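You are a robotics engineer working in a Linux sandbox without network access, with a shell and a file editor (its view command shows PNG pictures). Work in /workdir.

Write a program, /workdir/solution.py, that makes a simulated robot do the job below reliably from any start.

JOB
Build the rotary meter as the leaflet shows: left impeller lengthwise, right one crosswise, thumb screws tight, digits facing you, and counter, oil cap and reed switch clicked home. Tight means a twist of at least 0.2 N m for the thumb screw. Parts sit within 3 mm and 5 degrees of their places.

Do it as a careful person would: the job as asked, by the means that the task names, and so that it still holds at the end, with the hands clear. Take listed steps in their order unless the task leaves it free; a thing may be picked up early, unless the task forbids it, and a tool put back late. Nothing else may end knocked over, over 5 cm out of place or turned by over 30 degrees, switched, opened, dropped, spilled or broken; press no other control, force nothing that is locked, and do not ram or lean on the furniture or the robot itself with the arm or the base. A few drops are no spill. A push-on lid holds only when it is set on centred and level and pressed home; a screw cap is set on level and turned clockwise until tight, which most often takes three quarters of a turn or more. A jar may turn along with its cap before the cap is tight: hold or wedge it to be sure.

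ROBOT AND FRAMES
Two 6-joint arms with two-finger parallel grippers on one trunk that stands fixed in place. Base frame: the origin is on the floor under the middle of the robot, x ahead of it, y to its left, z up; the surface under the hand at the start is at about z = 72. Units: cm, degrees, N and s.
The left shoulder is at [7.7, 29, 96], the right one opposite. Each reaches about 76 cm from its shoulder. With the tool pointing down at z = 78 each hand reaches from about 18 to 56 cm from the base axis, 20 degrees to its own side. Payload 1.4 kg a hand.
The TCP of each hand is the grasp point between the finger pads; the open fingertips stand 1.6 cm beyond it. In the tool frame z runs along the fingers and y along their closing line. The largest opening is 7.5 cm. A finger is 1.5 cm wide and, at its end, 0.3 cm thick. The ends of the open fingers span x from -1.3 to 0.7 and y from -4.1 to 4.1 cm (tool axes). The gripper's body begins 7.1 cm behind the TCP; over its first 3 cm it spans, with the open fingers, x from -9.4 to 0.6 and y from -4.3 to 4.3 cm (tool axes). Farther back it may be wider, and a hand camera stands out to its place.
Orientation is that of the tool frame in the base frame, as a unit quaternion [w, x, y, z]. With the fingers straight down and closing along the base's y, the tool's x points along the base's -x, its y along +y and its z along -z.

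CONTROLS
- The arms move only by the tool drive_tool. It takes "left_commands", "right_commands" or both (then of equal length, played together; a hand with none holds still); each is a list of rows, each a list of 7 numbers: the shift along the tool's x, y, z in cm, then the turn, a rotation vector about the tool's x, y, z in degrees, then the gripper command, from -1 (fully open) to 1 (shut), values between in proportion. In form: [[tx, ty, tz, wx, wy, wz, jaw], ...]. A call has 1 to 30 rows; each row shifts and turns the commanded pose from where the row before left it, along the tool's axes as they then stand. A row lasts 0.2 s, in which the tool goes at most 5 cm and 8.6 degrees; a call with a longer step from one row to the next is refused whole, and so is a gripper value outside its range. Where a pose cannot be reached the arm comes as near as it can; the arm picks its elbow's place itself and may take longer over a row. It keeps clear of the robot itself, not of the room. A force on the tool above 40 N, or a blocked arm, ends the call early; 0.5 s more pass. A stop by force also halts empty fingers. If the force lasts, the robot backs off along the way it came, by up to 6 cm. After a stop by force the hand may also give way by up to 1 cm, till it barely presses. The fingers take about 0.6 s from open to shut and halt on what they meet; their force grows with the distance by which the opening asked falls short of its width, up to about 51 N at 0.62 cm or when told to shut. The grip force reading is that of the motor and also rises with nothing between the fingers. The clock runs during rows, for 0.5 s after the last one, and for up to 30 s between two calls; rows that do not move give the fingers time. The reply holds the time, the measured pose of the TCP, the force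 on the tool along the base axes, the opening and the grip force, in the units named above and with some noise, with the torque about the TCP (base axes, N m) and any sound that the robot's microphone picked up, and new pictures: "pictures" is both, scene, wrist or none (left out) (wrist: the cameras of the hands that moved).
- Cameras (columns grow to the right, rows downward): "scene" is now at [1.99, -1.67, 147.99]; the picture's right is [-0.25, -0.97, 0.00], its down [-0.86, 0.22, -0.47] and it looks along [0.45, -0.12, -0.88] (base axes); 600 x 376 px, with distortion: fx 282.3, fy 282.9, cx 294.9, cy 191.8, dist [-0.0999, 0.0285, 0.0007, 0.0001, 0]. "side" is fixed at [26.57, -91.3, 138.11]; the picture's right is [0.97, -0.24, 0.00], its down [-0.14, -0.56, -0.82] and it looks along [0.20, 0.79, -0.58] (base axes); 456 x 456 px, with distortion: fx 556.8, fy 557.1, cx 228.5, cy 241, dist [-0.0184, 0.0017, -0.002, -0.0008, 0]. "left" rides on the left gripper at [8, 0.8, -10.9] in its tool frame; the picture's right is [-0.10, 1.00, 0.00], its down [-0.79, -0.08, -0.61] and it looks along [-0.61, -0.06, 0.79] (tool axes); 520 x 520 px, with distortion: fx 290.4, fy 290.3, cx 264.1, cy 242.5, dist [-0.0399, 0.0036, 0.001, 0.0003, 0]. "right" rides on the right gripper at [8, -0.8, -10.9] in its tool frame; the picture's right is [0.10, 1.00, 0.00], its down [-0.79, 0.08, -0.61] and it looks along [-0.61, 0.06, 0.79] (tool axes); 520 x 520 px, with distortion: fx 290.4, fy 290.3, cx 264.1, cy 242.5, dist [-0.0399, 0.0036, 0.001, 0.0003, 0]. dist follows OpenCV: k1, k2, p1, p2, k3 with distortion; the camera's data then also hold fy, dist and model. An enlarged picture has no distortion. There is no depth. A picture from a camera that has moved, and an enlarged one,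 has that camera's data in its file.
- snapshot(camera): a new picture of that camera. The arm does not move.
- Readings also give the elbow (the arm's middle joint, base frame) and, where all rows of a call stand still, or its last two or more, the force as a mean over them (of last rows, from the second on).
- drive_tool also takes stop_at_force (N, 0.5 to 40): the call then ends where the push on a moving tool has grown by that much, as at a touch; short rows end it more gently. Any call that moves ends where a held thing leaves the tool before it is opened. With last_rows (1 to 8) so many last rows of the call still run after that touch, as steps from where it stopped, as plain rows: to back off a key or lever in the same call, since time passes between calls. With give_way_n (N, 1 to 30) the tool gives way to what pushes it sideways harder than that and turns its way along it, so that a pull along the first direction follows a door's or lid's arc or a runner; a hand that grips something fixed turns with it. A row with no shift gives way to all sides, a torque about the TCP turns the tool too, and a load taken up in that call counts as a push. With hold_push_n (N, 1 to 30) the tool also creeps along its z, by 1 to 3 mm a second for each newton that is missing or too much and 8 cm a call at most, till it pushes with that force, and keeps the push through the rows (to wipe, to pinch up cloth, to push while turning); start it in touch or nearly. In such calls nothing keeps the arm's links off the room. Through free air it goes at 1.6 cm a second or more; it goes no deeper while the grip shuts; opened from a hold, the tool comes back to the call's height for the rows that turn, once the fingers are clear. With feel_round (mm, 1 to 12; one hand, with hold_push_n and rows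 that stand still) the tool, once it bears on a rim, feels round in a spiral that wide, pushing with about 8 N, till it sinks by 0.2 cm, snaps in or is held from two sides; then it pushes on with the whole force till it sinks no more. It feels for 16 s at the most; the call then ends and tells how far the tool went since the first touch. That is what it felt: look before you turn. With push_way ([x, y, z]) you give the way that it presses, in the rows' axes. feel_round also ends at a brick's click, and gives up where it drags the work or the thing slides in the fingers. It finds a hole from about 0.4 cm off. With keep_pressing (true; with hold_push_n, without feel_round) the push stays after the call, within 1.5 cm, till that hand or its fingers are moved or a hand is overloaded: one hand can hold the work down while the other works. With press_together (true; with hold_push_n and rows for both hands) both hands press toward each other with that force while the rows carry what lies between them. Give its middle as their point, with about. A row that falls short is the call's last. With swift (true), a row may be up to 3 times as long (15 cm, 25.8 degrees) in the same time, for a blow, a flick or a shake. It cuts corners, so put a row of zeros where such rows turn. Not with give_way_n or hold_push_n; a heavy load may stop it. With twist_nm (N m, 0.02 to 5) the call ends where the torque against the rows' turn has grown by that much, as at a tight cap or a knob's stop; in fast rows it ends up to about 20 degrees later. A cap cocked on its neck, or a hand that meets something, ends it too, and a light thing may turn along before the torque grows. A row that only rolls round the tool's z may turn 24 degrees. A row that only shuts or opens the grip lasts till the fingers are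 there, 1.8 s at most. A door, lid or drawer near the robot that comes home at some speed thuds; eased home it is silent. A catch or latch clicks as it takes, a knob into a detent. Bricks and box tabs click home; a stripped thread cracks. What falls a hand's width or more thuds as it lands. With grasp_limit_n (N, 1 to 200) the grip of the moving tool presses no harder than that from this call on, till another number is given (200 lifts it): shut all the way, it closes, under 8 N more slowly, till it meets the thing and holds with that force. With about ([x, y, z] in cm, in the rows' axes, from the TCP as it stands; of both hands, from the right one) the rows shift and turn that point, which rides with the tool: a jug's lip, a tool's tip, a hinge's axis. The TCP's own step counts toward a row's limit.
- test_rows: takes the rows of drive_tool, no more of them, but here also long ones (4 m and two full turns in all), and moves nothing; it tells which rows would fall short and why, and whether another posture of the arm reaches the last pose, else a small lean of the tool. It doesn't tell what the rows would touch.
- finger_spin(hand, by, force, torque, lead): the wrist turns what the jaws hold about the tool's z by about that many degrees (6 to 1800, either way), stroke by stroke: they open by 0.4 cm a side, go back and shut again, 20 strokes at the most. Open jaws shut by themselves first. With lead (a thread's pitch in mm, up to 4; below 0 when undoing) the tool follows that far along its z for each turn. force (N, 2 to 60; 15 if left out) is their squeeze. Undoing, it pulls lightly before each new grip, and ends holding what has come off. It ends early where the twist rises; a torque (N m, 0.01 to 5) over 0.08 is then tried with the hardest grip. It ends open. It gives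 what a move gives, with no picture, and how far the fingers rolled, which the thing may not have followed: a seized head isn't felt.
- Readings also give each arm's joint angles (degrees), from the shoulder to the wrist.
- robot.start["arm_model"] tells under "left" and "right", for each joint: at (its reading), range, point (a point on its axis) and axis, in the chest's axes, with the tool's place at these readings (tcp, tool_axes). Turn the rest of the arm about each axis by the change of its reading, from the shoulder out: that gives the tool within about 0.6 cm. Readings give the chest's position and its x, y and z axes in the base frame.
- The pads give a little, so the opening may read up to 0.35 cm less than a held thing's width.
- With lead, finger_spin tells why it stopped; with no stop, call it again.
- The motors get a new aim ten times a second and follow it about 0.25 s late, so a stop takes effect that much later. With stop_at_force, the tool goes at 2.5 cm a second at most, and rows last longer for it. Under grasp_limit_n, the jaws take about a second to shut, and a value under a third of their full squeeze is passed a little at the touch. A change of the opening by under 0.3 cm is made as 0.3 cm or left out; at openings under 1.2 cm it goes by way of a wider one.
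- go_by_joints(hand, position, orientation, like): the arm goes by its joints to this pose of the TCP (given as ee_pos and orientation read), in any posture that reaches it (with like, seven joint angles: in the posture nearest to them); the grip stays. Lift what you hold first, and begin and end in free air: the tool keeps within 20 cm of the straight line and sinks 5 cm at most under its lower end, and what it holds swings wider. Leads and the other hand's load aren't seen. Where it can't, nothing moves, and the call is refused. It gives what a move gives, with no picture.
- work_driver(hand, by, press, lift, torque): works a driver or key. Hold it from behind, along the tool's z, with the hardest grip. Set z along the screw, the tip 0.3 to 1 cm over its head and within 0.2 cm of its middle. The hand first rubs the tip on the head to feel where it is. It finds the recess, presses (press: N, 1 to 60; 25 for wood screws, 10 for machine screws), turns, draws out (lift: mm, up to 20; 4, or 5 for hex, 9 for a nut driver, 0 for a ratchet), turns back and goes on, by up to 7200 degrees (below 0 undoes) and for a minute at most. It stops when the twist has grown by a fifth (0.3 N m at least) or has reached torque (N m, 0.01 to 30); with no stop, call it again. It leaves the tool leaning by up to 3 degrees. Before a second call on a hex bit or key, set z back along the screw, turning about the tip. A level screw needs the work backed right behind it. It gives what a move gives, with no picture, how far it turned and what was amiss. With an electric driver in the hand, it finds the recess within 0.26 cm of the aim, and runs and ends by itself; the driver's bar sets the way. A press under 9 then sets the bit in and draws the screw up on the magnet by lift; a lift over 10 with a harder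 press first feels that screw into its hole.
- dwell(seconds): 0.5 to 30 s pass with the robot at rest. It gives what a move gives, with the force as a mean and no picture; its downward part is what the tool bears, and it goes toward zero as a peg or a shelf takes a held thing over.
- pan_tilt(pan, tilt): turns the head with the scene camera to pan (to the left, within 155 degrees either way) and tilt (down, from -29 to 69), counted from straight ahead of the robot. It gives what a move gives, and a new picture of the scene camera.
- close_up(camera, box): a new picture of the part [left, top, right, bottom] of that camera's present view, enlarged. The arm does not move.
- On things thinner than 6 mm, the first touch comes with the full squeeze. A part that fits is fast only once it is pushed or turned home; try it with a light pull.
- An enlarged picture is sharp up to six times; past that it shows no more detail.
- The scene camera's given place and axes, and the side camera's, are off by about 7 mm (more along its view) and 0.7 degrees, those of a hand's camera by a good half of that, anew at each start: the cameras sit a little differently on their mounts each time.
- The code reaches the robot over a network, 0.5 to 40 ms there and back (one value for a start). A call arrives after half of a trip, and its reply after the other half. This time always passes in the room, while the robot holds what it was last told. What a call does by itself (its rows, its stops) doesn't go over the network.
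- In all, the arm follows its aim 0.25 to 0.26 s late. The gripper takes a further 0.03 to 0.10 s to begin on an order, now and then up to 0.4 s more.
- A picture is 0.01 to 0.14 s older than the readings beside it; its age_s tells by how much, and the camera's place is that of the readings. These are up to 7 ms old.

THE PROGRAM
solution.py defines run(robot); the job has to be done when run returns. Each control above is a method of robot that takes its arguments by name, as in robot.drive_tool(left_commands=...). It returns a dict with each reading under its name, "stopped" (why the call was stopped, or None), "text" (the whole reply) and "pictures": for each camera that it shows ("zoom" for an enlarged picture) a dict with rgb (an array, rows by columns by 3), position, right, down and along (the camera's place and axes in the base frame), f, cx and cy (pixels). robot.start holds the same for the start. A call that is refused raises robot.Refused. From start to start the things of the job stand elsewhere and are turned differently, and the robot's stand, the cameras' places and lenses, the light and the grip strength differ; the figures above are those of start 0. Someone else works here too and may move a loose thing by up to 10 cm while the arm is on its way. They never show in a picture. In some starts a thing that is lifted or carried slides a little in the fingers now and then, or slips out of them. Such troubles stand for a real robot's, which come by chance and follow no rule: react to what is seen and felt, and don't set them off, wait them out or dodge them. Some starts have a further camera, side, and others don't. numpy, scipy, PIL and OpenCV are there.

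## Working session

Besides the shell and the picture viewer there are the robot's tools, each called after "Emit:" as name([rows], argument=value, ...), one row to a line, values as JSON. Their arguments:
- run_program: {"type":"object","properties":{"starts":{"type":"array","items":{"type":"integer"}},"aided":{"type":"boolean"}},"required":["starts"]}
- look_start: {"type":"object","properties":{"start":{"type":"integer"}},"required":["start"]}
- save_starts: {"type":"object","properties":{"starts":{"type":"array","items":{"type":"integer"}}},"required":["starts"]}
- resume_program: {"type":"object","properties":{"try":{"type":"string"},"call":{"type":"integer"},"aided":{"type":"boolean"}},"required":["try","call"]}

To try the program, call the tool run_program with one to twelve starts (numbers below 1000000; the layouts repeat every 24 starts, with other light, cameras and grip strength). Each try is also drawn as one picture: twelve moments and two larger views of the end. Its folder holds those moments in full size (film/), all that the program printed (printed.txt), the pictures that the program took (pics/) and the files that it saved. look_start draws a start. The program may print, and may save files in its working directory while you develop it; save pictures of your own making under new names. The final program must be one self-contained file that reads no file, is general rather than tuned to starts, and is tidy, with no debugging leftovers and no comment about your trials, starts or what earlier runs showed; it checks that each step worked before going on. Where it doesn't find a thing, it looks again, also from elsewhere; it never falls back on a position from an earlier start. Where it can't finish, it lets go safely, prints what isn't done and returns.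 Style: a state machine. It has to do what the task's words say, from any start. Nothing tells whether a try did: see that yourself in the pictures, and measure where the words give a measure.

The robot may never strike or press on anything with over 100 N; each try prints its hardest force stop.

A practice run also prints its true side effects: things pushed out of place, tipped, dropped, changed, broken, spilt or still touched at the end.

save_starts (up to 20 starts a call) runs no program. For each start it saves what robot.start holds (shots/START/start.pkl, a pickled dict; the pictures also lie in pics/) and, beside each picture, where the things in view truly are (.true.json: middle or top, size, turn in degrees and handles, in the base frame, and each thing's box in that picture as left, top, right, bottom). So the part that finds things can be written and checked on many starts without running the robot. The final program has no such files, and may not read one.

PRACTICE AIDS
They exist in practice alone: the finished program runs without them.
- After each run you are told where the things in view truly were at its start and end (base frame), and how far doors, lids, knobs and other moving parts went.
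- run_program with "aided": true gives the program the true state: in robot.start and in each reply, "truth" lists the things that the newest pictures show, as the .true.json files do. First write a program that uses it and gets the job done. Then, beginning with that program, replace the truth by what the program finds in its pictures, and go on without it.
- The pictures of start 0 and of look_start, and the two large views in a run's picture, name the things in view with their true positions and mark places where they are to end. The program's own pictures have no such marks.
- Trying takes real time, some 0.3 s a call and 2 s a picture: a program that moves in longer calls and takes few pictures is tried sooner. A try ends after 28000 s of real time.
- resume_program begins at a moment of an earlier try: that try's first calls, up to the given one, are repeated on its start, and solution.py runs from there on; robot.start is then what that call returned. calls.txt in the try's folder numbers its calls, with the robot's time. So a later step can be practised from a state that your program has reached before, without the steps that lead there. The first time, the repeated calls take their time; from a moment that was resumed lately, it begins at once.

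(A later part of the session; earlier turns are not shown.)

```bash
cd /workdir && cat src/d_parts.py src/e_picture.py
```

```text
# ---------------------------------------------------------------------------
# The meter and the hand. A part's frame lies in the middle of its foot: x right, y back, z up.
# ---------------------------------------------------------------------------

TABLE = 72.0
FRONT = turn("x", np.pi / 2)
BODY_TOP, PLATE_TOP, COVER_TOP, RACK_TOP = 5.9, 7.3, 11.3, 1.6
CASE = oblong(12.8, 5.9, 0.45)
SHAFTS = ((-1.6, 0.0), (1.6, 0.0))
DOWEL_HOLES = ((-4.6, 1.8), (4.6, 1.8))
SCREW_HOLES = ((-5.3, -0.4), (5.3, -0.4))
BOSS, NIPPLE, REED_HOLE = (-1.6, 0.0), (2.5, 1.3), (0.0, 0.6)
TEETH = 32


class Rest:
    """A way of lying: the axis is tilted about a point of it, so far along it and so high up."""

    def __init__(self, tilt=0.0, along=0.0, height=0.0, slack=(0.5, 0.5)):
        self.tilted = turn("x", tilt * DEG) @ shift(z=-along)
        self.frame, self.slack = shift(z=height) @ self.tilted, slack
        self.lying = tilt % 180 != 0

    def covariance(self, across, degrees):
        change = adjoint(inverse(self.tilted))
        return change @ doubt((across, across, 0.12 if self.lying else 0.05), (*self.slack, degrees)) @ change.T


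STANDING, IN_HOLE = Rest(), Rest(slack=(2.5, 2.5))


@dataclass(eq=False)
class Kind:
    name: str
    shape: Shape
    grips: tuple = ()       # (width, heights, directions) where the fingers may close; no directions means any
    folds: int = 0          # how often it looks alike in one turn about its axis; 0 for a round part
    spins: tuple = (0,)     # turns about its axis to try when matching it, for details that repeat
    rests: tuple = (STANDING,)
    holes: tuple = ()       # the places that the rack has for it
    tint: tuple = ()        # a colour, and points of its skin that have it

    @property
    def middle(self):
        return (self.shape.corners.min(0) + self.shape.corners.max(0)) / 2

    @property
    def radius(self):
        return length(self.shape.corners - self.middle).max()


def drilled(shape, z, *patterns):
    for radius, places in patterns:
        for place in places:
            shape.mark(arc(radius, *place), z)
    return shape


def body_shape():
    shape = Shape(0.25).prism(CASE, 0.1, BODY_TOP).prism(oblong(16.7, 10.93), 0, 0.1, rims=(False, True))
    meet = np.arccos(1.6 / 2.41) / DEG
    chamber = arc(2.41, 1.6, 0, meet - 180, 180 - meet, 60)[:-1]
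    shape.mark(np.vstack([chamber, -chamber]), BODY_TOP)
    drilled(shape, BODY_TOP, (0.31, SCREW_HOLES), (0.39, DOWEL_HOLES))
    drilled(shape, 0.15, (0.58, itertools.product((-7.78, 7.78), (-4.8, 4.8))))
    for x in (-4.18, 4.18):
        shape.mark(oblong(2.9, 2.3, x=x, y=3.24), 2.95, FRONT)
    port = arc(2.0, 0, 3.13)
    return shape.prism(port, -5.17, 5.17, FRONT, rims=(False, False)).mark(arc(1.49, 0, 3.13), 5.17, FRONT)


def impeller_shape():
    roll = np.exp(1j * np.linspace(0, np.pi / 2, 20, endpoint=False))
    lobe, waist = 5 * roll - roll ** 5, 1j * (3 * roll + roll ** -3)[::2]
    cycloid = np.r_[lobe, waist, -lobe, -waist] * 0.387 * np.exp(-1j * np.pi / 4)
    outline = np.c_[cycloid.real, cycloid.imag]
    shape = Shape(0.12).wall(outline - 0.028 * unit(outline), 0.8, 4.87).block(oblong(2.4, 1.5), 0.8, 4.87)
    shape.block(arc(1.1, -1.2), 0.8, 4.87).block(arc(1.1, 1.2), 0.8, 4.87)
    return shape.prism(arc(0.39), 4.87, 9.35).mark(arc(0.25), 9.5).prism(arc(0.39), 0, 0.8, rims=(False, False))


def dowel_shape():
    return Shape(0.1).prism(arc(0.4), 0.15, 3.45).block(arc(0.25), 0, 3.6).mark(arc(0.25), 3.6)


def ring_shape(height, *radii):
    return drilled(Shape(0.1).prism(arc(1.1), 0, height), height, *((r, [(0, 0)]) for r in radii))


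def gear_shape():
    angles = (np.arange(TEETH)[:, None] + [-0.38, -0.14, 0.14, 0.38]).ravel() * 2 * np.pi / TEETH
    teeth = np.tile([1.49, 1.675, 1.675, 1.49], TEETH)[:, None] * np.c_[np.cos(angles), np.sin(angles)]
    return Shape(0.08).block(arc(1.55), 0, 0.8).mark(teeth, 0.8).prism(arc(0.8), 0.8, 1.4).mark(arc(0.46), 1.4)


def plate_shape():
    return drilled(Shape().prism(CASE, 0, 1.4), 1.4, (1.14, SHAFTS), (0.36, SCREW_HOLES), (0.43, DOWEL_HOLES))


def cover_shape():
    shape = Shape().prism(CASE, 0, 4).prism(arc(0.9, *BOSS), 4, 4.75).prism(arc(0.5, *NIPPLE), 4, 4.8)
    return drilled(shape, 4, (0.365, SCREW_HOLES))


def screw_shape():
    shape = Shape(0.1).prism(arc(1.2), 7.08, 8.2).mark(arc(1.045), 8.3)
    return shape.prism(arc(0.565), 6.42, 7.08, rims=(True, False)).prism(arc(0.287), 0, 6.42, rims=(False, False))


def counter_shape():
    shape = Shape(0.15).prism(oblong(4.6, 4.0, 0.29), 0, 3.6).mark(arc(0.44, *REED_HOLE), 3.6)
    return shape.mark(oblong(4.02, 2.02, y=2.08), 2.02, FRONT).mark(oblong(3.69, 1.15, y=2.3), 2.02, FRONT)


def reed_shape():
    shape = Shape(0.1).prism(arc(0.74), 1.35, 3.3).prism(arc(0.4), 3.4, 3.9, rims=(True, False)).mark(arc(0.31), 4.0)
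    return shape.prism(arc(0.4), 0.12, 1.35, rims=(True, False)).block(arc(0.3), 0, 0.12)


def rack_shape():
    return Shape(0.4).prism(oblong(16, 18.9, 0.6, -21, 2.25), 0, RACK_TOP)


def leaflet_shape():
    board = turn("x", 67 * DEG)
    shape = Shape(0.5).block(oblong(42, 40, y=20), -0.4, 0, board).mark(oblong(42, 0.02), 0, board)
    return shape.mark(oblong(10.4, 7.2, x=12.1, y=4.85), 0, board).mark(oblong(8.1, 3.9, 0.3, 12.1, 4.85), 0, board)


def neighbours_shape():
    """The tray to the left of the mat, and the other station with its glass tube to the right."""
    shape = Shape(0.5).block(oblong(18.4, 43, 0.5, -45.3, 2.6), 0, 3).block(oblong(11, 18, 0.5, 41, 2), 0, 1.6)
    return shape.block(oblong(30, 25, 1, 52, -1.5), 0, 5).block(arc(1.5, 38.2, 8.5), 0, 14)


def rings(radius, *heights, at=(0, 0)):
    return np.vstack([at_height(arc(radius, *at, count=12), z) for z in heights])


# A colour: weights for the logarithms of red, green and blue, and the least that their sum comes to.
RED, GREEN, BLUE = ((1, -1, 0), 0.16), ((-0.5, 1, -0.5), 0.08), ((-1, 0, 1), 0.14)
YELLOW, DARK = ((0.5, 0.5, -1), 0.06), ((-0.33, -0.33, -0.33), 0.15)
ACROSS, LENGTHWISE, LEVEL = (0, 180), (90, 270), (2, 0.5)

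BODY = Kind("meter body", body_shape(), folds=1, tint=(YELLOW, at_height(oblong(11, 4.6), BODY_TOP)))
RACK = Kind("rack", rack_shape(), folds=1)
LEAFLET = Kind("leaflet", leaflet_shape(), folds=1)
NEIGHBOURS = Kind("neighbours", neighbours_shape())
IMPELLER = Kind("impeller", impeller_shape(), ((0.78, (7.0, 8.2), None), (4.6, (3.6, 2.0), LENGTHWISE)), folds=2,
                rests=(STANDING, *(Rest(tilt, 0.8, 1.08, (5, 3)) for tilt in (90, 73, 57))),
                holes=((-25.5, 9, 0.8), (-16.5, 9, 0.8)),
                tint=(DARK, np.vstack([rings(1.1, 2, 4, at=(x, 0)) for x in (-1.2, 1.2)])))
DOWEL = Kind("dowel pin", dowel_shape(), ((0.8, (2.4, 2.7), None),), rests=(STANDING, Rest(90, 1.8, 0.4, LEVEL)),
             holes=((-26.5, -5, 0.4), (-21, -5, 0.4)))
PLATE = Kind("head plate", plate_shape(), ((5.9, (0.8, 1.0, 1.15), ACROSS),), folds=1,
             tint=(DARK, np.vstack([rings(0.2, 1.4, at=hole) for hole in DOWEL_HOLES])))
BEARING = Kind("ball bearing", ring_shape(1.1, 0.87, 0.62, 0.41), ((2.2, (1.1, 1.2, 0.95), None),),
               tint=(RED, rings(0.75, 1.1)))
GEAR = Kind("timing gear", gear_shape(), ((3.1, (0.85, 1.0, 1.1), None),),
            spins=tuple(np.arange(-1, 2) * 2 * np.pi / TEETH / 3))
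MAGNET = Kind("magnet coupling", ring_shape(1.2, 0.945, 0.62, 0.45), ((2.2, (0.95, 1.1, 1.25), None),),
              tint=(RED, np.vstack([rings(1.02, 1.2), rings(1.1, 0.3, 0.6, 0.9)])))
COVER = Kind("gear cover", cover_shape(), ((5.9, (2.0, 3.0), ACROSS),), folds=1,
             tint=(YELLOW, at_height(oblong(8, 5), 4)))
SCREW = Kind("thumb screw", screw_shape(), ((2.4, (7.65,), None),),
             rests=(STANDING, *(Rest(tilt, 7.65, 1.25, (4, 0.5)) for tilt in (83, 98))),
             holes=((-25.5, 1.6, 0.4), (-16.5, 1.6, 0.4)), tint=(DARK, np.vstack([rings(1.2, 7.4, 7.9), rings(0.6, 8.3)])))
COUNTER = Kind("counter", counter_shape(), ((4.0, (2.0, 2.8), ACROSS), (4.6, (2.0, 2.8), LENGTHWISE)), folds=1,
               tint=(DARK, rings(0.2, 3.6, at=REED_HOLE)))
CAP = Kind("oil cap", Shape(0.1).prism(arc(0.9), 0, 1.68).mark(arc(0.78), 1.8), ((1.8, (1.0, 1.3), None),),
           rests=(STANDING, Rest(90, 0.9, 0.9, LEVEL)), tint=(BLUE, rings(0.9, 0.6, 1.2)))
REED = Kind("reed switch", reed_shape(), ((1.46, (2.4, 2.8), None),), rests=(STANDING, Rest(90, 2.3, 0.75, LEVEL)),
            holes=((-15.5, -5, 0.4),), tint=(GREEN, rings(0.74, 1.8, 2.3, 2.8)))

WIDEST = 7.5
PINCH = np.array([0.0, 0.0, 1.0])       # the point between the pads, in the tool's frame, that takes a part
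FINGER = np.array([                     # cross-sections of a finger: z, back edge, inner face, outer face
    (1.6, -0.51, 0.0, 0.285), (-1.06, -2.82, 0.06, 0.77), (-2.8, -4.42, 0.2, 1.47),
    (-4.3, -6.5, 0.2, 2.1), (-5.0, -9.4, 0.2, 2.3), (-7.1, -9.4, 0.2, 2.3)])
FINGER_FRONT = 0.645


def fingers_shape(width):
    shape = Shape(0.12)
    for side in (-1, 1):
        sections = [np.array([(x, side * (width / 2 + y), z) for x, y in
                              ((FINGER_FRONT, inner), (FINGER_FRONT, outer), (back, outer), (back, inner))])
                    for z, back, inner, outer in FINGER]
        shape.loft(sections[:3]).solid(np.vstack(sections[2:]))
    return shape


def hand_distance(points, width):
    """About how far points in the tool's frame lie from the fingers, and from the rest of the hand."""
    x, y, z = np.moveaxis(points, -1, 0)
    depth, back, _, outer = FINGER[::-1].T
    aside = abs(y) - width / 2
    fingers = np.maximum.reduce([x - FINGER_FRONT, 0.75 * (np.interp(z, depth, back) - x), z - depth[-1],
                                 depth[0] - z, -aside, aside - np.interp(z, depth, outer)])
    rails = np.maximum.reduce([abs(x + 4.4) - 5.0, abs(y) - 4.3, abs(z + 8.0) - 1.2])
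    motor = np.maximum(np.hypot(x + 4.4, y) - 2.9, z + 8.0)
    camera = np.maximum.reduce([abs(x - 4.0) - 6.0, abs(y) - 2.3, abs(z + 11.2) - 2.0])
    return fingers, np.minimum.reduce([rails, motor, camera])


def hand_corners(width):
    """The outermost points of the fingertips, and of the rest of the hand, in the tool's frame."""
    fingers = [(x, side * (width / 2 + outer), z) for z, back, _, outer in FINGER
               for x in (FINGER_FRONT, back) for side in (-1, 1)]
    rest = [*itertools.product((-9.4, 0.6), (-4.3, 4.3), (-7.0,)),
            *itertools.product((8.0,), (-2.3, 2.3), (-9.2,)), *itertools.product((10.0,), (-2.3, 2.3), (-11.2,))]
    return np.array(fingers[:4]), np.array(fingers[4:] + rest)


# ---------------------------------------------------------------------------
# Pictures, and fitting the edges of a shape to them
# ---------------------------------------------------------------------------

def stated_camera(data):
    axes = np.array([data["right"], data["down"], data["along"]]).T
    return pose(data["position"], Rotation.from_matrix(axes).as_matrix())


def stitched(tiles):
    """One large picture out of enlarged parts of the same view."""
    f = tiles[0]["f"]
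    boxes = np.array([(np.array([[0, 0], np.subtract(tile["rgb"].shape[1::-1], 1)])
                       - [tile["cx"], tile["cy"]]) * f / tile["f"] for tile in tiles])
    origin = boxes[:, 0].min(0)
    size = (boxes[:, 1].max(0) - origin).astype(int)
    rgb = np.zeros((size[1], size[0], 3), np.uint8)
    for tile, box in zip(tiles, boxes):
        warp = np.c_[np.eye(2) * f / tile["f"], box[0] - origin]
        cv2.warpAffine(np.ascontiguousarray(tile["rgb"]), warp, tuple(size), rgb,
                       borderMode=cv2.BORDER_TRANSPARENT)
    return dict(tiles[0], rgb=rgb, cx=-origin[0], cy=-origin[1])


class Picture:
    """An enlarged, and so undistorted, picture. Points are given in the camera's frame."""

    DIRECTIONS, FARTHEST_SHIFT = 12, 260

    def __init__(self, data):
        self.rgb = np.asarray(data["rgb"], np.float32)
        self.f = data["f"]
        self.centre = np.array([data["cx"], data["cy"]])
        self.size = np.array(self.rgb.shape[1::-1])
        self.stated = stated_camera(data)
        self.tone = np.log(self.rgb + 30)
        self.brightness = np.percentile(self.tone[::8, ::8], 60)
        self._smooth, self._maps = {}, {}

    def project(self, points):
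        return self.centre + self.f * points[..., :2] / np.maximum(points[..., 2:], 0.1)

    def rays(self, pixels):
        return unit(np.concatenate([(pixels - self.centre) / self.f, np.ones_like(pixels[..., :1])], -1))

    def holds(self, pixels, border=2):
        return ((pixels >= border) & (pixels <= self.size - 1 - border)).all(-1)

    def outline(self, frame, points, directions):
        """Pixels of edge points of a shape at a frame, and the edges' normals in the picture."""
        pixels = self.project(apply(frame, points))
        tangent = unit(self.project(apply(frame, points + 0.01 * directions)) - pixels)
        return pixels, tangent[..., ::-1] * [1, -1]

    def smooth(self, grain):
        if grain not in self._smooth:
            self._smooth[grain] = cv2.GaussianBlur(self.tone, (0, 0), 0.7 * grain)
        return self._smooth[grain]

    @staticmethod
    def _contrast(change):
        """The size of a change of tone, in which a change of colour counts extra."""
        light = change.mean(-1)
        return np.sqrt(light ** 2 + 3 * ((change - light[..., None]) ** 2).mean(-1))

    def edge_maps(self, grain):
        """For each direction of the normal, how much every grain-th pixel looks like such an edge (0 to 100)."""
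        if grain not in self._maps:
            tone = self.smooth(grain)[::grain, ::grain]
            across, down = (cv2.Sobel(tone, cv2.CV_32F, *order, scale=1 / 8) for order in ((1, 0), (0, 1)))
            xx, yy, both = (self._contrast(change) ** 2 for change in (across, down, across + down))
            angles = np.arange(self.DIRECTIONS, dtype=np.float32) * np.float32(np.pi / self.DIRECTIONS)
            squares = [abs(c * c * xx + s * s * yy + c * s * (both - xx - yy))
                       for c, s in zip(np.cos(angles), np.sin(angles))]
            peak = functools.reduce(np.maximum, squares) + 1e-12
            ridge = 100 * np.sqrt(peak) / (np.sqrt(cv2.dilate(peak, np.ones((3, 3), np.uint8))) + 0.025)
            self._maps[grain] = np.array([((square / peak) ** 3 * ridge).astype(np.uint8) for square in squares])
        return self._maps[grain]

    def direction_bins(self, normals):
        angles = np.arctan2(normals[..., 1], normals[..., 0])
        return np.round(angles * self.DIRECTIONS / np.pi).astype(int) % self.DIRECTIONS

    def shares(self, normals):
        """Weights for the points of an outline, by which its long straight parts don't outvote the rest."""
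        bins = self.direction_bins(normals)
        counts = np.bincount(bins, minlength=self.DIRECTIONS)
        weights = (np.roll(counts, 1) + counts + np.roll(counts, -1))[bins] ** -0.5
        return weights / weights.sum()

    def best_shifts(self, pixels, normals, reach, grain, count):
        """The shifts of an outline, within reach pixels, that put it best onto edges, and their scores."""
        span = int(min(reach, self.FARTHEST_SHIFT) / grain) + 1
        maps = self.edge_maps(grain)
        places = np.round(np.clip(pixels, -self.size / 2, 1.5 * self.size) / grain).astype(int)
        low, high = places.min(0) - span, places.max(0) + span + 1
        window = np.full((self.DIRECTIONS, *(high - low)[::-1]), 15, np.uint8)
        (left, top), (right, bottom) = np.clip([low, high], 0, maps.shape[:0:-1])
        if left < right and top < bottom:
            window[:, top - low[1]:bottom - low[1], left - low[0]:right - low[0]] = maps[:, top:bottom, left:right]
        total = np.zeros((2 * span + 1, 2 * span + 1), np.float32)
        for (u, v), k, share in zip(places - span - low, self.direction_bins(normals), np.float32(self.shares(normals))):
            total += share * window[k, v:v + 2 * span + 1, u:u + 2 * span + 1]
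        rows, columns = np.nonzero((total == cv2.dilate(total, np.ones((5, 5), np.uint8)))
                                   & (total >= 0.7 * total.max()))
        order = np.argsort(-total[rows, columns])[:count]
        return (np.c_[columns, rows][order] - span) * float(grain), total[rows, columns][order]

    def has_colour(self, colour, tones):
        """Whether tones have a colour; darkness counts from the picture's usual brightness."""
        weights, least = colour
        return (tones - self.brightness) @ weights > least

    def nearest_edges(self, pixels, normals, spread):
        """Along each normal, the way in pixels to the likeliest edge, and how clear it is (0 to 1)."""
        grain = 1 if spread < 4 else 2 if spread < 10 else 4
        steps = np.arange(-int(2.5 * spread / grain) - 3, int(2.5 * spread / grain) + 4) * grain
        tone = 0
        for aside in (-1.5, 0, 1.5):
            base = pixels + aside * grain * normals[:, ::-1] * [1, -1]
            grid = (base[:, None] + steps[:, None] * normals[:, None]).astype(np.float32)
            tone = tone + cv2.remap(self.smooth(grain), grid, None, cv2.INTER_LINEAR,
                                    borderMode=cv2.BORDER_REPLICATE) / 3
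        slope = self._contrast(tone[:, 2:] - tone[:, :-2]) / 2
        before, middle, after = slope[:, :-2], slope[:, 1:-1], slope[:, 2:]
        places = steps[2:-2] + grain * np.clip(
            0.5 * (after - before) / np.maximum(2 * middle - before - after, 1e-6), -0.5, 0.5)
        clear = np.where((middle >= before) & (middle > after), middle ** 2 / (middle ** 2 + 0.015 ** 2), 0)
        best = (clear * middle ** 0.3 * np.exp(-0.5 * (places / spread) ** 2)).argmax(1)
        rows = np.arange(len(pixels))
        return places[rows, best], clear[rows, best]

    def sensitivity(self, frame, points, normals):
        """Pixels along each normal per nudge of the shape in its own frame."""
        seen = apply(frame, points)
        pull = np.c_[normals, -(normals * seen[:, :2]).sum(1) / seen[:, 2]] * self.f / seen[:, 2:]
        pull = pull @ frame[:3, :3]
        return np.c_[pull, np.cross(points, pull)]


class Fit:
    """The pose of a shape in a camera's frame, from an expected pose and its covariance.

    screens lists the (shape, frame) pairs that may hide it. match is the share of its visible
    edges that the picture bears out, and information what the picture tells about the pose.
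    """

    FEWEST_POINTS = 14

    def __init__(self, picture, shape, expected, covariance, screens=(), spins=(0,)):
        self.picture, self.shape, self.expected, self.screens = picture, shape, expected, screens
        self.stiffness = np.linalg.inv(covariance + 1e-8 * np.eye(6))
        self.frame, self.match, self.count, self.information = expected, 0.0, 0, np.zeros((6, 6))
        self.merit = -np.inf
        self.scale = picture.f / max(length(apply(expected, shape.corners.mean(0))), 1)
        for spin in spins:
            for frame, spread in self._first_guesses(expected @ turn("z", spin), covariance):
                self._refine(frame, spread)

    @property
    def surprise(self):
        """How many standard deviations the pose lies from the expected one."""
        return self._surprise(self.frame)

    def _surprise(self, frame):
        step = step_of(inverse(self.expected) @ frame)
        return np.sqrt(step @ self.stiffness @ step)

    def _edges(self, frame):
        points, directions = self.shape.visible_edges(inverse(frame)[:3, 3])
        seen = apply(frame, points)
        shown = self.picture.holds(self.picture.project(seen))
        seen -= 0.2 * unit(seen)
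        for shape, place in self.screens:
            local = inverse(place)
            shown[shown] = ~shape.hides(local[:3, 3], apply(local, seen[shown]), 0.04)
        return points[shown], directions[shown]

    def _first_guesses(self, frame, covariance):
        """Poses to refine, found by sliding the outline over the picture, with their doubt in pixels."""
        picture = self.picture
        points, directions = self._edges(frame)
        if len(points) < self.FEWEST_POINTS:
            return
        self.count = max(self.count, len(points))
        pixels, normals = picture.outline(frame, points, directions)
        slide = np.array([picture.sensitivity(frame, points, np.tile(axis, (len(points), 1))).mean(0)
                          for axis in np.eye(2)])
        sliding = slide @ covariance @ slide.T + 0.01 * np.eye(2)
        gain = covariance @ slide.T @ np.linalg.inv(sliding)
        rows = picture.sensitivity(frame, points, normals)
        bending = np.sqrt(np.einsum("ni,ij,nj->n", rows, covariance - gain @ slide @ covariance, rows).mean())
        reach = 3.5 * np.sqrt(np.linalg.eigvalsh(sliding)[-1]) + 3
        grain = int(np.clip(min(0.7 * bending, np.ptp(pixels, axis=0).max() / 30), 1 + (reach > 80), 8))
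        for move in picture.best_shifts(pixels, normals, reach, grain, 4)[0]:
            yield frame @ nudge(gain @ move), np.clip(bending, 1.5 * grain, 3 * grain)

    def _refine(self, frame, spread):
        picture = self.picture
        finest = max(0.8, 0.012 * self.scale)
        for k, blur in enumerate(np.r_[np.geomspace(max(spread, finest), finest, 8), finest, finest]):
            if k % 3 == 0:
                points, directions = self._edges(frame)
                if len(points) < self.FEWEST_POINTS:
                    return
            pixels, normals = picture.outline(frame, points, directions)
            misses, clear = picture.nearest_edges(pixels, normals, 1.3 * blur)
            rows = picture.sensitivity(frame, points, normals)
            strayed = step_of(inverse(self.expected) @ frame)
            step = np.zeros(6)
            for _ in range(3):
                weights = clear / (1 + ((misses - rows @ step) / blur) ** 2) ** 2 / blur ** 2
                information = rows.T @ (weights[:, None] * rows)
                step = np.linalg.solve(information + self.stiffness,
                                       rows.T @ (weights * misses) - self.stiffness @ strayed)
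            frame = frame @ nudge(step)
        support = clear * np.exp(-0.5 * ((misses - rows @ step) / finest) ** 2)
        match = support @ picture.shares(normals) * min(1, len(points) / (0.7 * self.count))
        merit = match - 0.004 * self._surprise(frame) ** 2
        if merit > self.merit:
            self.frame, self.match, self.merit = frame, match, merit
            self.information = information * min(1, 100 / len(points))


@dataclass
class Patch:
    """A level patch on which a part may rest in some ways, turned by some degrees or else by any."""

    middle: tuple
    reach: tuple
    rests: tuple
    yaws: range = None

    def holds(self, point, border=0.0):
        return (abs(point[:2] - self.middle[:2]) <= np.add(self.reach, border)).all()

    def cells(self, size):
        counts = np.ceil(2 * np.array(self.reach) / size)
        xs, ys = ((np.arange(count) + 0.5 - count / 2) * size for count in counts)
        return [np.add(self.middle, (x, y, 0)) for x in xs for y in ys]


class Search:
    """Looks for a kind of part all over a patch. view is the patch's frame in that of the camera."""

    CELL_ANGLE, GUESSES, TRIES, LEAST_MATCH = 0.13, 600, 14, 0.42

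    def __init__(self, picture, view, kind, screens=()):
        self.picture, self.view, self.kind, self.screens = picture, view, kind, screens
        self.eye = inverse(view)[:3, 3]

    def finds(self, patch, allowed):
        """(evidence, frame, rest) of all that looks like the part at an allowed frame, the best first."""
        tried, found = [], []
        for score, frame, rest in sorted(self._guesses(patch), key=lambda guess: -guess[0])[:self.GUESSES]:
            if len(tried) == self.TRIES:
                break
            if any(self._alike(frame, other) for other in tried):
                continue
            if not (allowed(frame) and self._right_colour(self.view @ frame, 0.3)):
                continue
            tried.append(frame)
            fit = Fit(self.picture, self.kind.shape, self.view @ frame, rest.covariance(0.3, 5),
                      self.screens, self.kind.spins)
            if fit.match > self.LEAST_MATCH and self._shows_enough(fit) and self._right_colour(fit.frame, 0.6):
                found.append(((fit.merit - 0.3) * np.sqrt(fit.count), inverse(self.view) @ fit.frame, rest))
        return sorted(found, key=lambda find: -find[0])

    def _alike(self, frame, other):
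        gap = gap_between(frame @ pose(self.kind.middle), other @ pose(self.kind.middle))
        return length(gap[:3]) < 0.4 * self.kind.radius and length(gap[3:]) < 12 * DEG

    def _shows_enough(self, fit):
        return fit.count > 0.35 * len(self.kind.shape.visible_edges(inverse(fit.frame)[:3, 3])[0])

    def _right_colour(self, frame, share):
        if not self.kind.tint:
            return True
        colour, points = self.kind.tint
        seen = apply(frame, points)
        for shape, place in [(self.kind.shape, frame), *self.screens]:
            seen = seen[~shape.hides(inverse(place)[:3, 3], apply(inverse(place), seen), -0.04)]
        pixels = self.picture.project(seen)
        columns, rows = pixels[self.picture.holds(pixels)].round().astype(int).T
        return len(rows) > 1 and self.picture.has_colour(colour, self.picture.tone[rows, columns]).mean() > share

    def _guesses(self, patch):
        picture, kind = self.picture, self.kind
        size = self.CELL_ANGLE * length(self.eye - patch.middle)
        for cell in patch.cells(size):
            seen = apply(self.view, cell + kind.middle)
            scale = picture.f / max(seen[2], 1)
            reach = scale * min(0.65 * size, 1.3 * max(patch.reach))
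            if self._worth_a_look(picture.project(seen), reach + scale * kind.radius):
                for rest in patch.rests:
                    span = 360 if rest.lying else 360 // kind.folds if kind.folds else 1
                    for yaw in patch.yaws or range(0, span, 10):
                        frame = turn("z", yaw * DEG) @ rest.frame
                        frame[:3, 3] += cell - apply(frame, kind.middle) * [1, 1, 0]
                        for score, moved in self._slid(frame, reach, int(np.clip(scale * kind.radius / 16, 1, 12))):
                            if patch.holds(apply(moved, kind.middle)):
                                yield score, moved, rest

    def _worth_a_look(self, pixel, reach):
        (left, top), (right, bottom) = np.clip([pixel - reach, pixel + reach], 0, self.picture.size).astype(int)
        tones = self.picture.smooth(2)[top:bottom:2, left:right:2]
        return tones.size and (not self.kind.tint or self.picture.has_colour(self.kind.tint[0], tones).any())

    def _slid(self, frame, reach, grain):
        """Scores and frames of the best places to which a frame slides on its level."""
        points, directions = self.kind.shape.visible_edges(apply(inverse(frame), self.eye))
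        every = 1 + 2 * (len(points) // 160)
        pixels, normals = self.picture.outline(self.view @ frame, points[::every], directions[::every])
        middle = apply(frame, points.mean(0))
        shifts, scores = self.picture.best_shifts(pixels, normals, reach, grain, 3)
        rays = self.picture.rays(self.picture.project(apply(self.view, middle)) + shifts) @ self.view[:3, :3]
        places = self.eye + rays * (middle[2] - self.eye[2]) / np.minimum(rays[:, 2:], -1e-3)
        return [(score, pose(place - middle) @ frame) for score, place in zip(scores, places)]
```

```bash
cd /workdir && cat src/f_belief.py src/g_arm.py src/h_plan.py
```

```text
# ---------------------------------------------------------------------------
# What is believed about arms, cameras and things: one Kalman filter over a tree of frames
# ---------------------------------------------------------------------------

def adjoint(frame):
    """Carries a small shift and turn from a frame's own axes to the outer ones."""
    result = np.zeros((6, 6))
    result[:3, :3] = result[3:, 3:] = frame[:3, :3]
    result[:3, 3:] = np.cross(frame[:3, 3], frame[:3, :3].T).T
    return result


def doubt(shifts, degrees, axes=np.eye(3)):
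    """A covariance from standard deviations of shift and turn along the rows of axes."""
    rows = np.kron(np.eye(2), axes) * np.r_[np.broadcast_to(shifts, 3), np.broadcast_to(degrees, 3) * DEG][:, None]
    return rows.T @ rows


class Belief:
    def __init__(self):
        self.covariance = np.zeros((0, 0))
        self.corrections = []

    def add(self, covariance, correct):
        """Takes in six more unknowns; correct is called with each change of them."""
        size = len(self.covariance)
        self.covariance = block_diag(self.covariance, covariance)
        self.corrections.append(correct)
        return slice(size, size + 6)

    def reset(self, slot, covariance, kept=0.0):
        self.covariance[slot] *= kept
        self.covariance[:, slot] *= kept
        self.covariance[slot, slot] += (1 - kept ** 2) * covariance

    def learn(self, rows, prior, step, information):
        """Updates by a fit that began with the covariance prior and moved by step."""
        spread = self.covariance @ rows.T
        change = spread @ np.linalg.solve(prior, step)
        self.covariance -= spread @ np.linalg.solve(np.eye(6) + information @ prior, information) @ spread.T
        self.covariance = (self.covariance + self.covariance.T) / 2
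        for correct, part in zip(self.corrections, change.reshape(-1, 6)):
            correct(part)


class Node:
    """An uncertain frame that rides on a parent: another node, an arm, or with None the robot's base."""

    def __init__(self, belief, frame, covariance, parent=None):
        self.belief, self.frame, self.parent = belief, frame, parent
        self.slot = belief.add(covariance, self._correct)

    def _correct(self, step):
        self.frame = self.frame @ nudge(step)

    @property
    def pose(self):
        return self.parent.pose @ self.frame if self.parent else self.frame

    def jacobian(self):
        rows = self.parent.jacobian() if self.parent else np.zeros((6, len(self.belief.covariance)))
        rows[:, self.slot] += adjoint(self.pose)
        return rows

    def jacobian_from(self, other):
        """How this frame, as seen from another, moves along its own axes with each unknown."""
        return adjoint(inverse(self.pose)) @ (self.jacobian() - (other.jacobian() if other else 0))

    def put(self, frame, covariance, parent=None):
        self.frame, self.parent = frame, parent
        self.belief.reset(self.slot, covariance)

    def loosen(self, covariance):
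        self.belief.covariance[self.slot, self.slot] += covariance

    def hand_to(self, parent):
        """Changes the parent, and keeps the pose and all that is known about it."""
        change = np.eye(len(self.belief.covariance))
        change[self.slot] = self.jacobian_from(parent)
        self.belief.covariance = change @ self.belief.covariance @ change.T
        self.frame, self.parent = (inverse(parent.pose) @ self.pose if parent else self.pose), parent


class Thing(Node):
    def __init__(self, belief, kind):
        super().__init__(belief, np.eye(4), doubt(1, 1))
        self.kind, self.shape = kind, kind.shape
        self.found = self.built = False

    @property
    def middle(self):
        return apply(self.pose, self.kind.middle)


class Camera(Node):
    SHARPEST = 6.0

    def __init__(self, robot, name, belief, frame, covariance, parent):
        super().__init__(belief, frame, covariance, parent)
        data = robot.start["pictures"][name]
        self.robot, self.name = robot, name
        self.size = np.array(data["rgb"].shape[1::-1], float)
        self.lens = np.array([[data["f"], 0, data["cx"]], [0, data.get("fy", data["f"]), data["cy"]], [0, 0, 1]])
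        self.distortion = np.array(data.get("dist", np.zeros(5)), float)

    def pixels(self, points):
        """Where points of the base frame lie in the camera's full view."""
        seen = apply(inverse(self.pose), points)
        seen[:, 2] = np.maximum(seen[:, 2], length(seen[:, :2]) / 1.6)
        return cv2.projectPoints(seen, np.zeros(3), np.zeros(3), self.lens, self.distortion)[0][:, 0]

    def enlarged(self, middle, zoom):
        half = self.size / 2 / np.clip(zoom, 1.02, self.SHARPEST)
        middle = np.clip(middle, half + 0.5, self.size - 1.5 - half)
        box = np.r_[middle - half, middle + half].tolist()
        return self.robot.close_up(camera=self.name, box=box)["pictures"]["zoom"]

    def picture_of(self, points, margin):
        """An enlarged picture that just holds some points, with a margin in cm."""
        pixels = np.clip(self.pixels(points), 0, self.size)
        border = margin * self.lens[0, 0] / length(points.mean(0) - self.pose[:3, 3])
        zoom = (self.size / (np.ptp(pixels, axis=0) + 2 * border)).min()
        return Picture(self.enlarged((pixels.min(0) + pixels.max(0)) / 2, zoom))


# ---------------------------------------------------------------------------
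# Driving an arm whose soft joints trail their aims by a band of friction
# ---------------------------------------------------------------------------

def eased(count):
    """Shares of a way, from just after 0 to 1, with a soft start and end."""
    return (1 - np.cos(np.linspace(0, np.pi, int(count) + 2)[1:])) / 2


def between(start, end, shares):
    gap = gap_between(start, end)
    return np.array([pose(start[:3, 3] + share * gap[:3], nudge(share * gap)[:3, :3] @ start[:3, :3])
                     for share in shares])


class Arm:
    """q holds the joints as the motors read them; joints and pose are where they are believed to be.

    Swing and elbow break loose with a jerk, so fine moves are left to the shoulder and the wrist.
    """

    SHOULDER, FINE, FINE_WITH_ROLL = [1], [1, 3, 4], [1, 3, 4, 5]
    HALF_BAND = np.array([0.42, 1.8, 1.1, 1.0, 1.05, 0.8]) * DEG
    SAG = np.array([0.0, -0.3, -0.2, -0.1, 0.0, 0.0]) * DEG
    FLEX = 0.07
    BACKLASH = np.array([0.06, 0, 0, 0, 0.06, 0.05]) * DEG
    STIFFNESS = np.array([8000, 8000, 8000, 1000, 1000, 1000])       # N cm per radian
    PLAY = np.diag((np.array([0.1, 0.12, 0.15, 0.2, 0.15, 0.2]) * DEG) ** 2)
    ROW_SHIFT, ROW_TURN, MOST_ROWS = 4.9, 8.4 * DEG, 30

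    def __init__(self, robot, side, belief):
        self.robot, self.side, self.belief = robot, side, belief
        self.linkage = Linkage(robot.start, side)
        self.reply = robot.start
        self.q = self.aim = self._read_joints()
        self.lag = np.array([self.SAG - self.HALF_BAND, self.SAG + self.HALF_BAND])
        self.forward = np.zeros(6, int)
        self.jaw = -1.0
        self.held = None
        self.offsets, self.play = np.zeros(6), np.zeros(6)
        self.offset_slot = belief.add(np.eye(6) * (1.6 * DEG) ** 2, self.offsets.__iadd__)
        self.play_slot = belief.add(self.PLAY, self.play.__iadd__)
        mount = inverse(self.linkage.tool(self.q)) @ stated_camera(robot.start["pictures"][side])
        self.camera = Camera(robot, side, belief, mount, doubt((0.35, 0.35, 0.45), 0.4), self)
        self.fingers = Thing(belief, Kind("fingers", fingers_shape(WIDEST)))
        self.fingers.put(np.eye(4), doubt(0.01, 0.05), self)

    def reading(self, name):
        return self.reply[f"{self.side}_{name}"]

    def _read_joints(self):
        """The joint readings, refined by the finer reading of the tool's position."""
        q = self.linkage.from_reading(self.reading("joint angles"))
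        rows = self.linkage.jacobian(q)[:3]
        miss = self.reading("ee_pos") - self.linkage.tool(q)[:3, 3]
        return q + rows.T @ np.linalg.solve(rows @ rows.T + 400 * np.eye(3), miss)

    @property
    def width(self):
        return self.reading("width")

    @property
    def joints(self):
        slack = self.FLEX * (self.aim - self.q - self.SAG) + self.BACKLASH * (2 * self.forward - 1)
        return self.q + self.offsets + self.play - slack

    @property
    def pose(self):
        return self.linkage.tool(self.joints)

    def jacobian(self):
        rows = np.zeros((6, len(self.belief.covariance)))
        rows[:, self.offset_slot] = rows[:, self.play_slot] = self.linkage.jacobian(
            self.joints, inverse(self.pose)[:3, 3])
        return rows

    def _note(self, reply):
        self.reply, before = reply, self.q
        self.q = self._read_joints()
        kept = np.exp(-np.sqrt(max(abs(self.q - before).max() - 0.1 * DEG, 0) / (40 * DEG)))
        self.belief.reset(self.play_slot, self.PLAY, kept)
        self.play *= kept

    def send(self, aims, **options):
        """Commands a row of joint aims. Tells whether all of them were played."""
        places = [self.linkage.tool(self.aim)]
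        for goal in self.linkage.tool(aims):
            gap = gap_between(places[-1], goal)
            parts = 1 + int(max(length(gap[:3]) / self.ROW_SHIFT, length(gap[3:]) / self.ROW_TURN))
            places.extend(between(places[-1], goal, np.arange(1, parts + 1) / parts))
        steps = [step_of(inverse(a) @ b) for a, b in zip(places, places[1:])]
        rows = [np.r_[step[:3], step[3:] / DEG, self.jaw].tolist() for step in steps]
        self.aim = aims[-1]
        for first in range(0, len(rows), self.MOST_ROWS):
            commands = {f"{self.side}_commands": rows[first:first + self.MOST_ROWS]}
            self._note(self.robot.drive_tool(**commands, **options))
            if self.reply["stopped"]:
                self.aim = self.q
                return False
        return True

    def anchor(self):
        """In free air: makes sure of the commanded pose, which a stopped call leaves unknown."""
        self.aim = np.clip(self.q, self.linkage.LOW, self.linkage.HIGH)
        tool = self.linkage.tool(self.aim)
        quaternion = np.roll(Rotation.from_matrix(tool[:3, :3]).as_quat(), 1)
        self._note(self.robot.go_by_joints(hand=self.side, position=tool[:3, 3].tolist(),
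                                           orientation=quaternion.tolist()))

    def follow(self, path, rest=2, free=True, **options):
        """Takes the joints along a path, each led by its lag.

        In free air the lags are learned anew and then taken off, so that no joint creeps on.
        """
        start, reached, aim, aims = self.q, self.joints, self.aim, []
        joints, asked = np.arange(6), np.zeros(6, bool)
        for goal in path:
            moves = abs(goal - reached) > 0.06 * DEG
            self.forward = np.where(moves, goal > reached, self.forward)
            lead = self.lag[self.forward, joints] + self.BACKLASH * (2 * self.forward - 1)
            aim = np.where(moves, goal - self.offsets - self.play + lead, aim)
            reached, asked = np.where(moves, goal, reached), asked | moves
            aims.append(aim)
        meant = np.where(asked, aim - self.lag[self.forward, joints], start)
        done = self.send(aims + [aim] * rest + [meant + self.SAG] * free, **options)
        if done and free and rest:
            self.lag[self.forward, joints] += np.where(abs(meant - start) < 8 * DEG, 0.75, 0.2) * asked * (meant - self.q)
            self.lag = np.clip(self.lag - self.SAG, [[-1.9], [0.3]] * self.HALF_BAND,
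                               [[-0.3], [1.9]] * self.HALF_BAND) + self.SAG
        return done

    def solve(self, goal, point, used, start=None):
        """Joints that bring a point of the tool to its place at a goal, moving only the used ones."""
        q = np.array(self.joints if start is None else start)
        weights = np.array([1, 1, 1, 0, 0, 10 * (5 in used)])
        for _ in range(4):
            miss = gap_between(self.linkage.tool(q) @ pose(point), goal @ pose(point))
            q[used] += np.linalg.lstsq(weights[:, None] * self.linkage.jacobian(q, point)[:, used], weights * miss)[0]
        return q

    def glide(self, goal, speed, **options):
        """Goes straight to a pose, at a mean speed in cm/s."""
        gap = gap_between(self.pose, goal)
        seconds = max(length(gap[:3]), 12 * length(gap[3:])) / speed
        return self.follow(self.linkage.joints(between(self.pose, goal, eased(seconds / 0.2))), **options)

    def ease(self, *goals, **options):
        """Makes a short move through some joint positions."""
        stops = [self.joints, *goals]
        return self.follow([a + share * (b - a) for a, b in zip(stops, stops[1:])
                            for share in eased(1 + abs(b - a).max() / (0.9 * DEG))], **options)

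    def press(self, force, point, shake=0.0):
        """Pushes down with a point of the tool, with so many newtons; shake pushes round sideways too."""
        angles = np.linspace(0, 4 * np.pi, 16)
        shares = np.r_[0.2, 0.4, 0.6, 0.8, np.ones(len(angles) * bool(shake) + 3)]
        forces = -force * np.outer(shares, UP)
        if shake:
            forces[4:-3, :2] = shake * np.c_[np.cos(angles), np.sin(angles)]
        strain = forces @ self.linkage.jacobian(self.joints, point)[:3] / self.STIFFNESS
        return self.send(self.q + self.SAG + strain + self.HALF_BAND * np.tanh(strain / (0.5 * self.HALF_BAND)))

    def relax(self, rows=2, **options):
        return self.send(np.linspace(self.aim, self.q + self.SAG, rows + 1)[1:], **options)

    def open_to(self, width):
        """Sets the opening that the next rows will ask for."""
        self.jaw = float(1 - 2 * np.clip(width / WIDEST, 0, 1))


# ---------------------------------------------------------------------------
# Planning: which hand takes a part how, and by what way it goes
# ---------------------------------------------------------------------------

DOWN = pose(rotation=np.diag([-1.0, 1.0, -1.0]))
YAWS = np.arange(0, 360, 10)
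PITCHES = np.arange(-135, 136, 7.5)
ROOM = 0.6      # between an open finger and the part


class Grasps:
    """All ways to hold a kind of part: one row for each grip, height and pitch, one column for each yaw."""

    def __init__(self, kind):
        frames, self.widths, costs = [], [], []
        for width, heights, directions in kind.grips:
            for (rank, height), pitch in itertools.product(enumerate(heights), PITCHES):
                row = shift(z=height) @ turn("z", YAWS * DEG) @ turn("y", -pitch * DEG) @ DOWN @ pose(-PINCH)
                skin = apply(inverse(row), kind.shape.skin[::3])
                fingers, rest = hand_distance(skin, width)
                fits = (np.where(abs(skin[..., 1]) > width / 2 + 0.1, fingers, 1).min(1) > 0.3) & (rest.min(1) > 0.8)
                fits &= np.isin(YAWS, directions or YAWS)
                frames.append(row)
                self.widths.append(width)
                costs.append(np.where(fits, 0.25 * rank + ((pitch - 8) / 35) ** 2, np.inf))
        self.frames, self.widths, self.costs = np.array(frames), np.array(self.widths), np.array(costs)
        self.period = len(YAWS) // kind.folds if kind.folds else 1


@functools.cache
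def grasps_of(kind):
    return Grasps(kind)


def opening_for(width):
    return min(width + 2 * ROOM, WIDEST)


class Clutter:
    """What stands on the table, as points of its skin."""

    CELL, CORNER, CELLS = 0.5, np.array([-40.0, -100.0]), (300, 400)

    def __init__(self, points):
        self.points = points
        self.heights = np.full(self.CELLS, TABLE, np.float32)
        np.maximum.at(self.heights, self._cells(points), points[:, 2])
        self.heights = cv2.dilate(self.heights, cv2.getStructuringElement(cv2.MORPH_ELLIPSE, (11, 11)))

    def _cells(self, points):
        cells = np.clip((points[..., :2] - self.CORNER) / self.CELL, 0, np.subtract(self.CELLS, 1)).astype(int)
        return cells[..., 0], cells[..., 1]

    def height_near(self, points):
        return self.heights[self._cells(points)]

    def clearances(self, tools, opening):
        """For each tool pose, the room round the fingers and round the rest of the hand."""
        away = self.points - tools[:, :3, 3].mean(0)
        near = self.points[length(away[:, :2]) < 17]
        tips, rest = (apply(tools, corners)[..., 2].min(1) - TABLE for corners in hand_corners(opening))
        for rise in (0.0, 2.5):
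            distances = hand_distance(apply(inverse(tools), near - rise * UP).astype(np.float32), opening)
            tips, rest = (np.minimum(room, gaps.min(1, initial=9)) for room, gaps in zip((tips, rest), distances))
            near = near[near[:, 2] > tools[:, 2, 3].min()]
        return tips, rest

    def grasp_costs(self, arm, kind, frame, rise, wanted=True):
        """The cost of each grasp of a part at a frame, to which it goes straight down from rise above."""
        grasps = grasps_of(kind)
        tools = frame @ grasps.frames
        margin = np.minimum(*(arm.linkage.margin(arm.linkage.joints(shift(z=z) @ tools)) for z in (0, rise)))
        costs = np.where((margin > 0) & (tools[..., 2, 2] < -0.2) & wanted,
                         grasps.costs / 2 + 1.5 * np.exp(-abs(margin) / (10 * DEG)), np.inf)
        for row in np.flatnonzero(np.isfinite(costs).any(1)):
            open_ = np.isfinite(costs[row])
            tips, rest = self.clearances(tools[row, open_], opening_for(grasps.widths[row]))
            costs[row, open_] += np.where((tips > 0.08) & (rest > 0.7),
                                          3 * np.exp(-abs(tips) / 0.1) + 4 * np.exp(-abs(rest) / 0.7), np.inf)
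        return costs

    def route(self, arm, goal, clearance=2.0):
        """Joints from where the arm is to the goal's, raised over whatever lies between."""
        linkage = arm.linkage
        tools = linkage.tool(np.linspace(arm.joints, goal, 60))
        points = np.vstack([*hand_corners(arm.width), *hand_corners(WIDEST * (1 - arm.jaw) / 2)])
        if arm.held:
            points = np.vstack([points, apply(arm.held.frame, arm.held.shape.skin[::5])])
        swept = apply(tools, points)
        level = tools[:, 2, 3] + np.maximum((self.height_near(swept) + clearance - swept[..., 2]).max(1), 0)
        level = maximum_filter1d(level, 15)
        raised = tools.copy()
        raised[:, 2, 3] = np.minimum(np.maximum.accumulate(level), np.maximum.accumulate(level[::-1])[::-1])
        return timed(linkage, linkage.joints(np.array([tools[0], *raised, tools[-1]])), 14 if arm.held else 19)


def timed(linkage, path, speed):
    """Rows along a path of joints, with a soft start and end; speed is in cm/s."""
    tools = linkage.tool(path)
    gaps = np.array([gap_between(a, b) for a, b in zip(tools, tools[1:])])
    run = np.r_[0, np.cumsum(np.maximum(length(gaps[:, :3]), 25 * length(gaps[:, 3:])))]
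    steps = np.convolve(np.ones(1 + int(run[-1] / (0.2 * speed))), (1, 3, 3, 2, 0.7))
    marks = np.cumsum(steps) / steps.sum() * run[-1]
    return np.array([np.interp(marks, run, angles) for angles in path.T]).T
```

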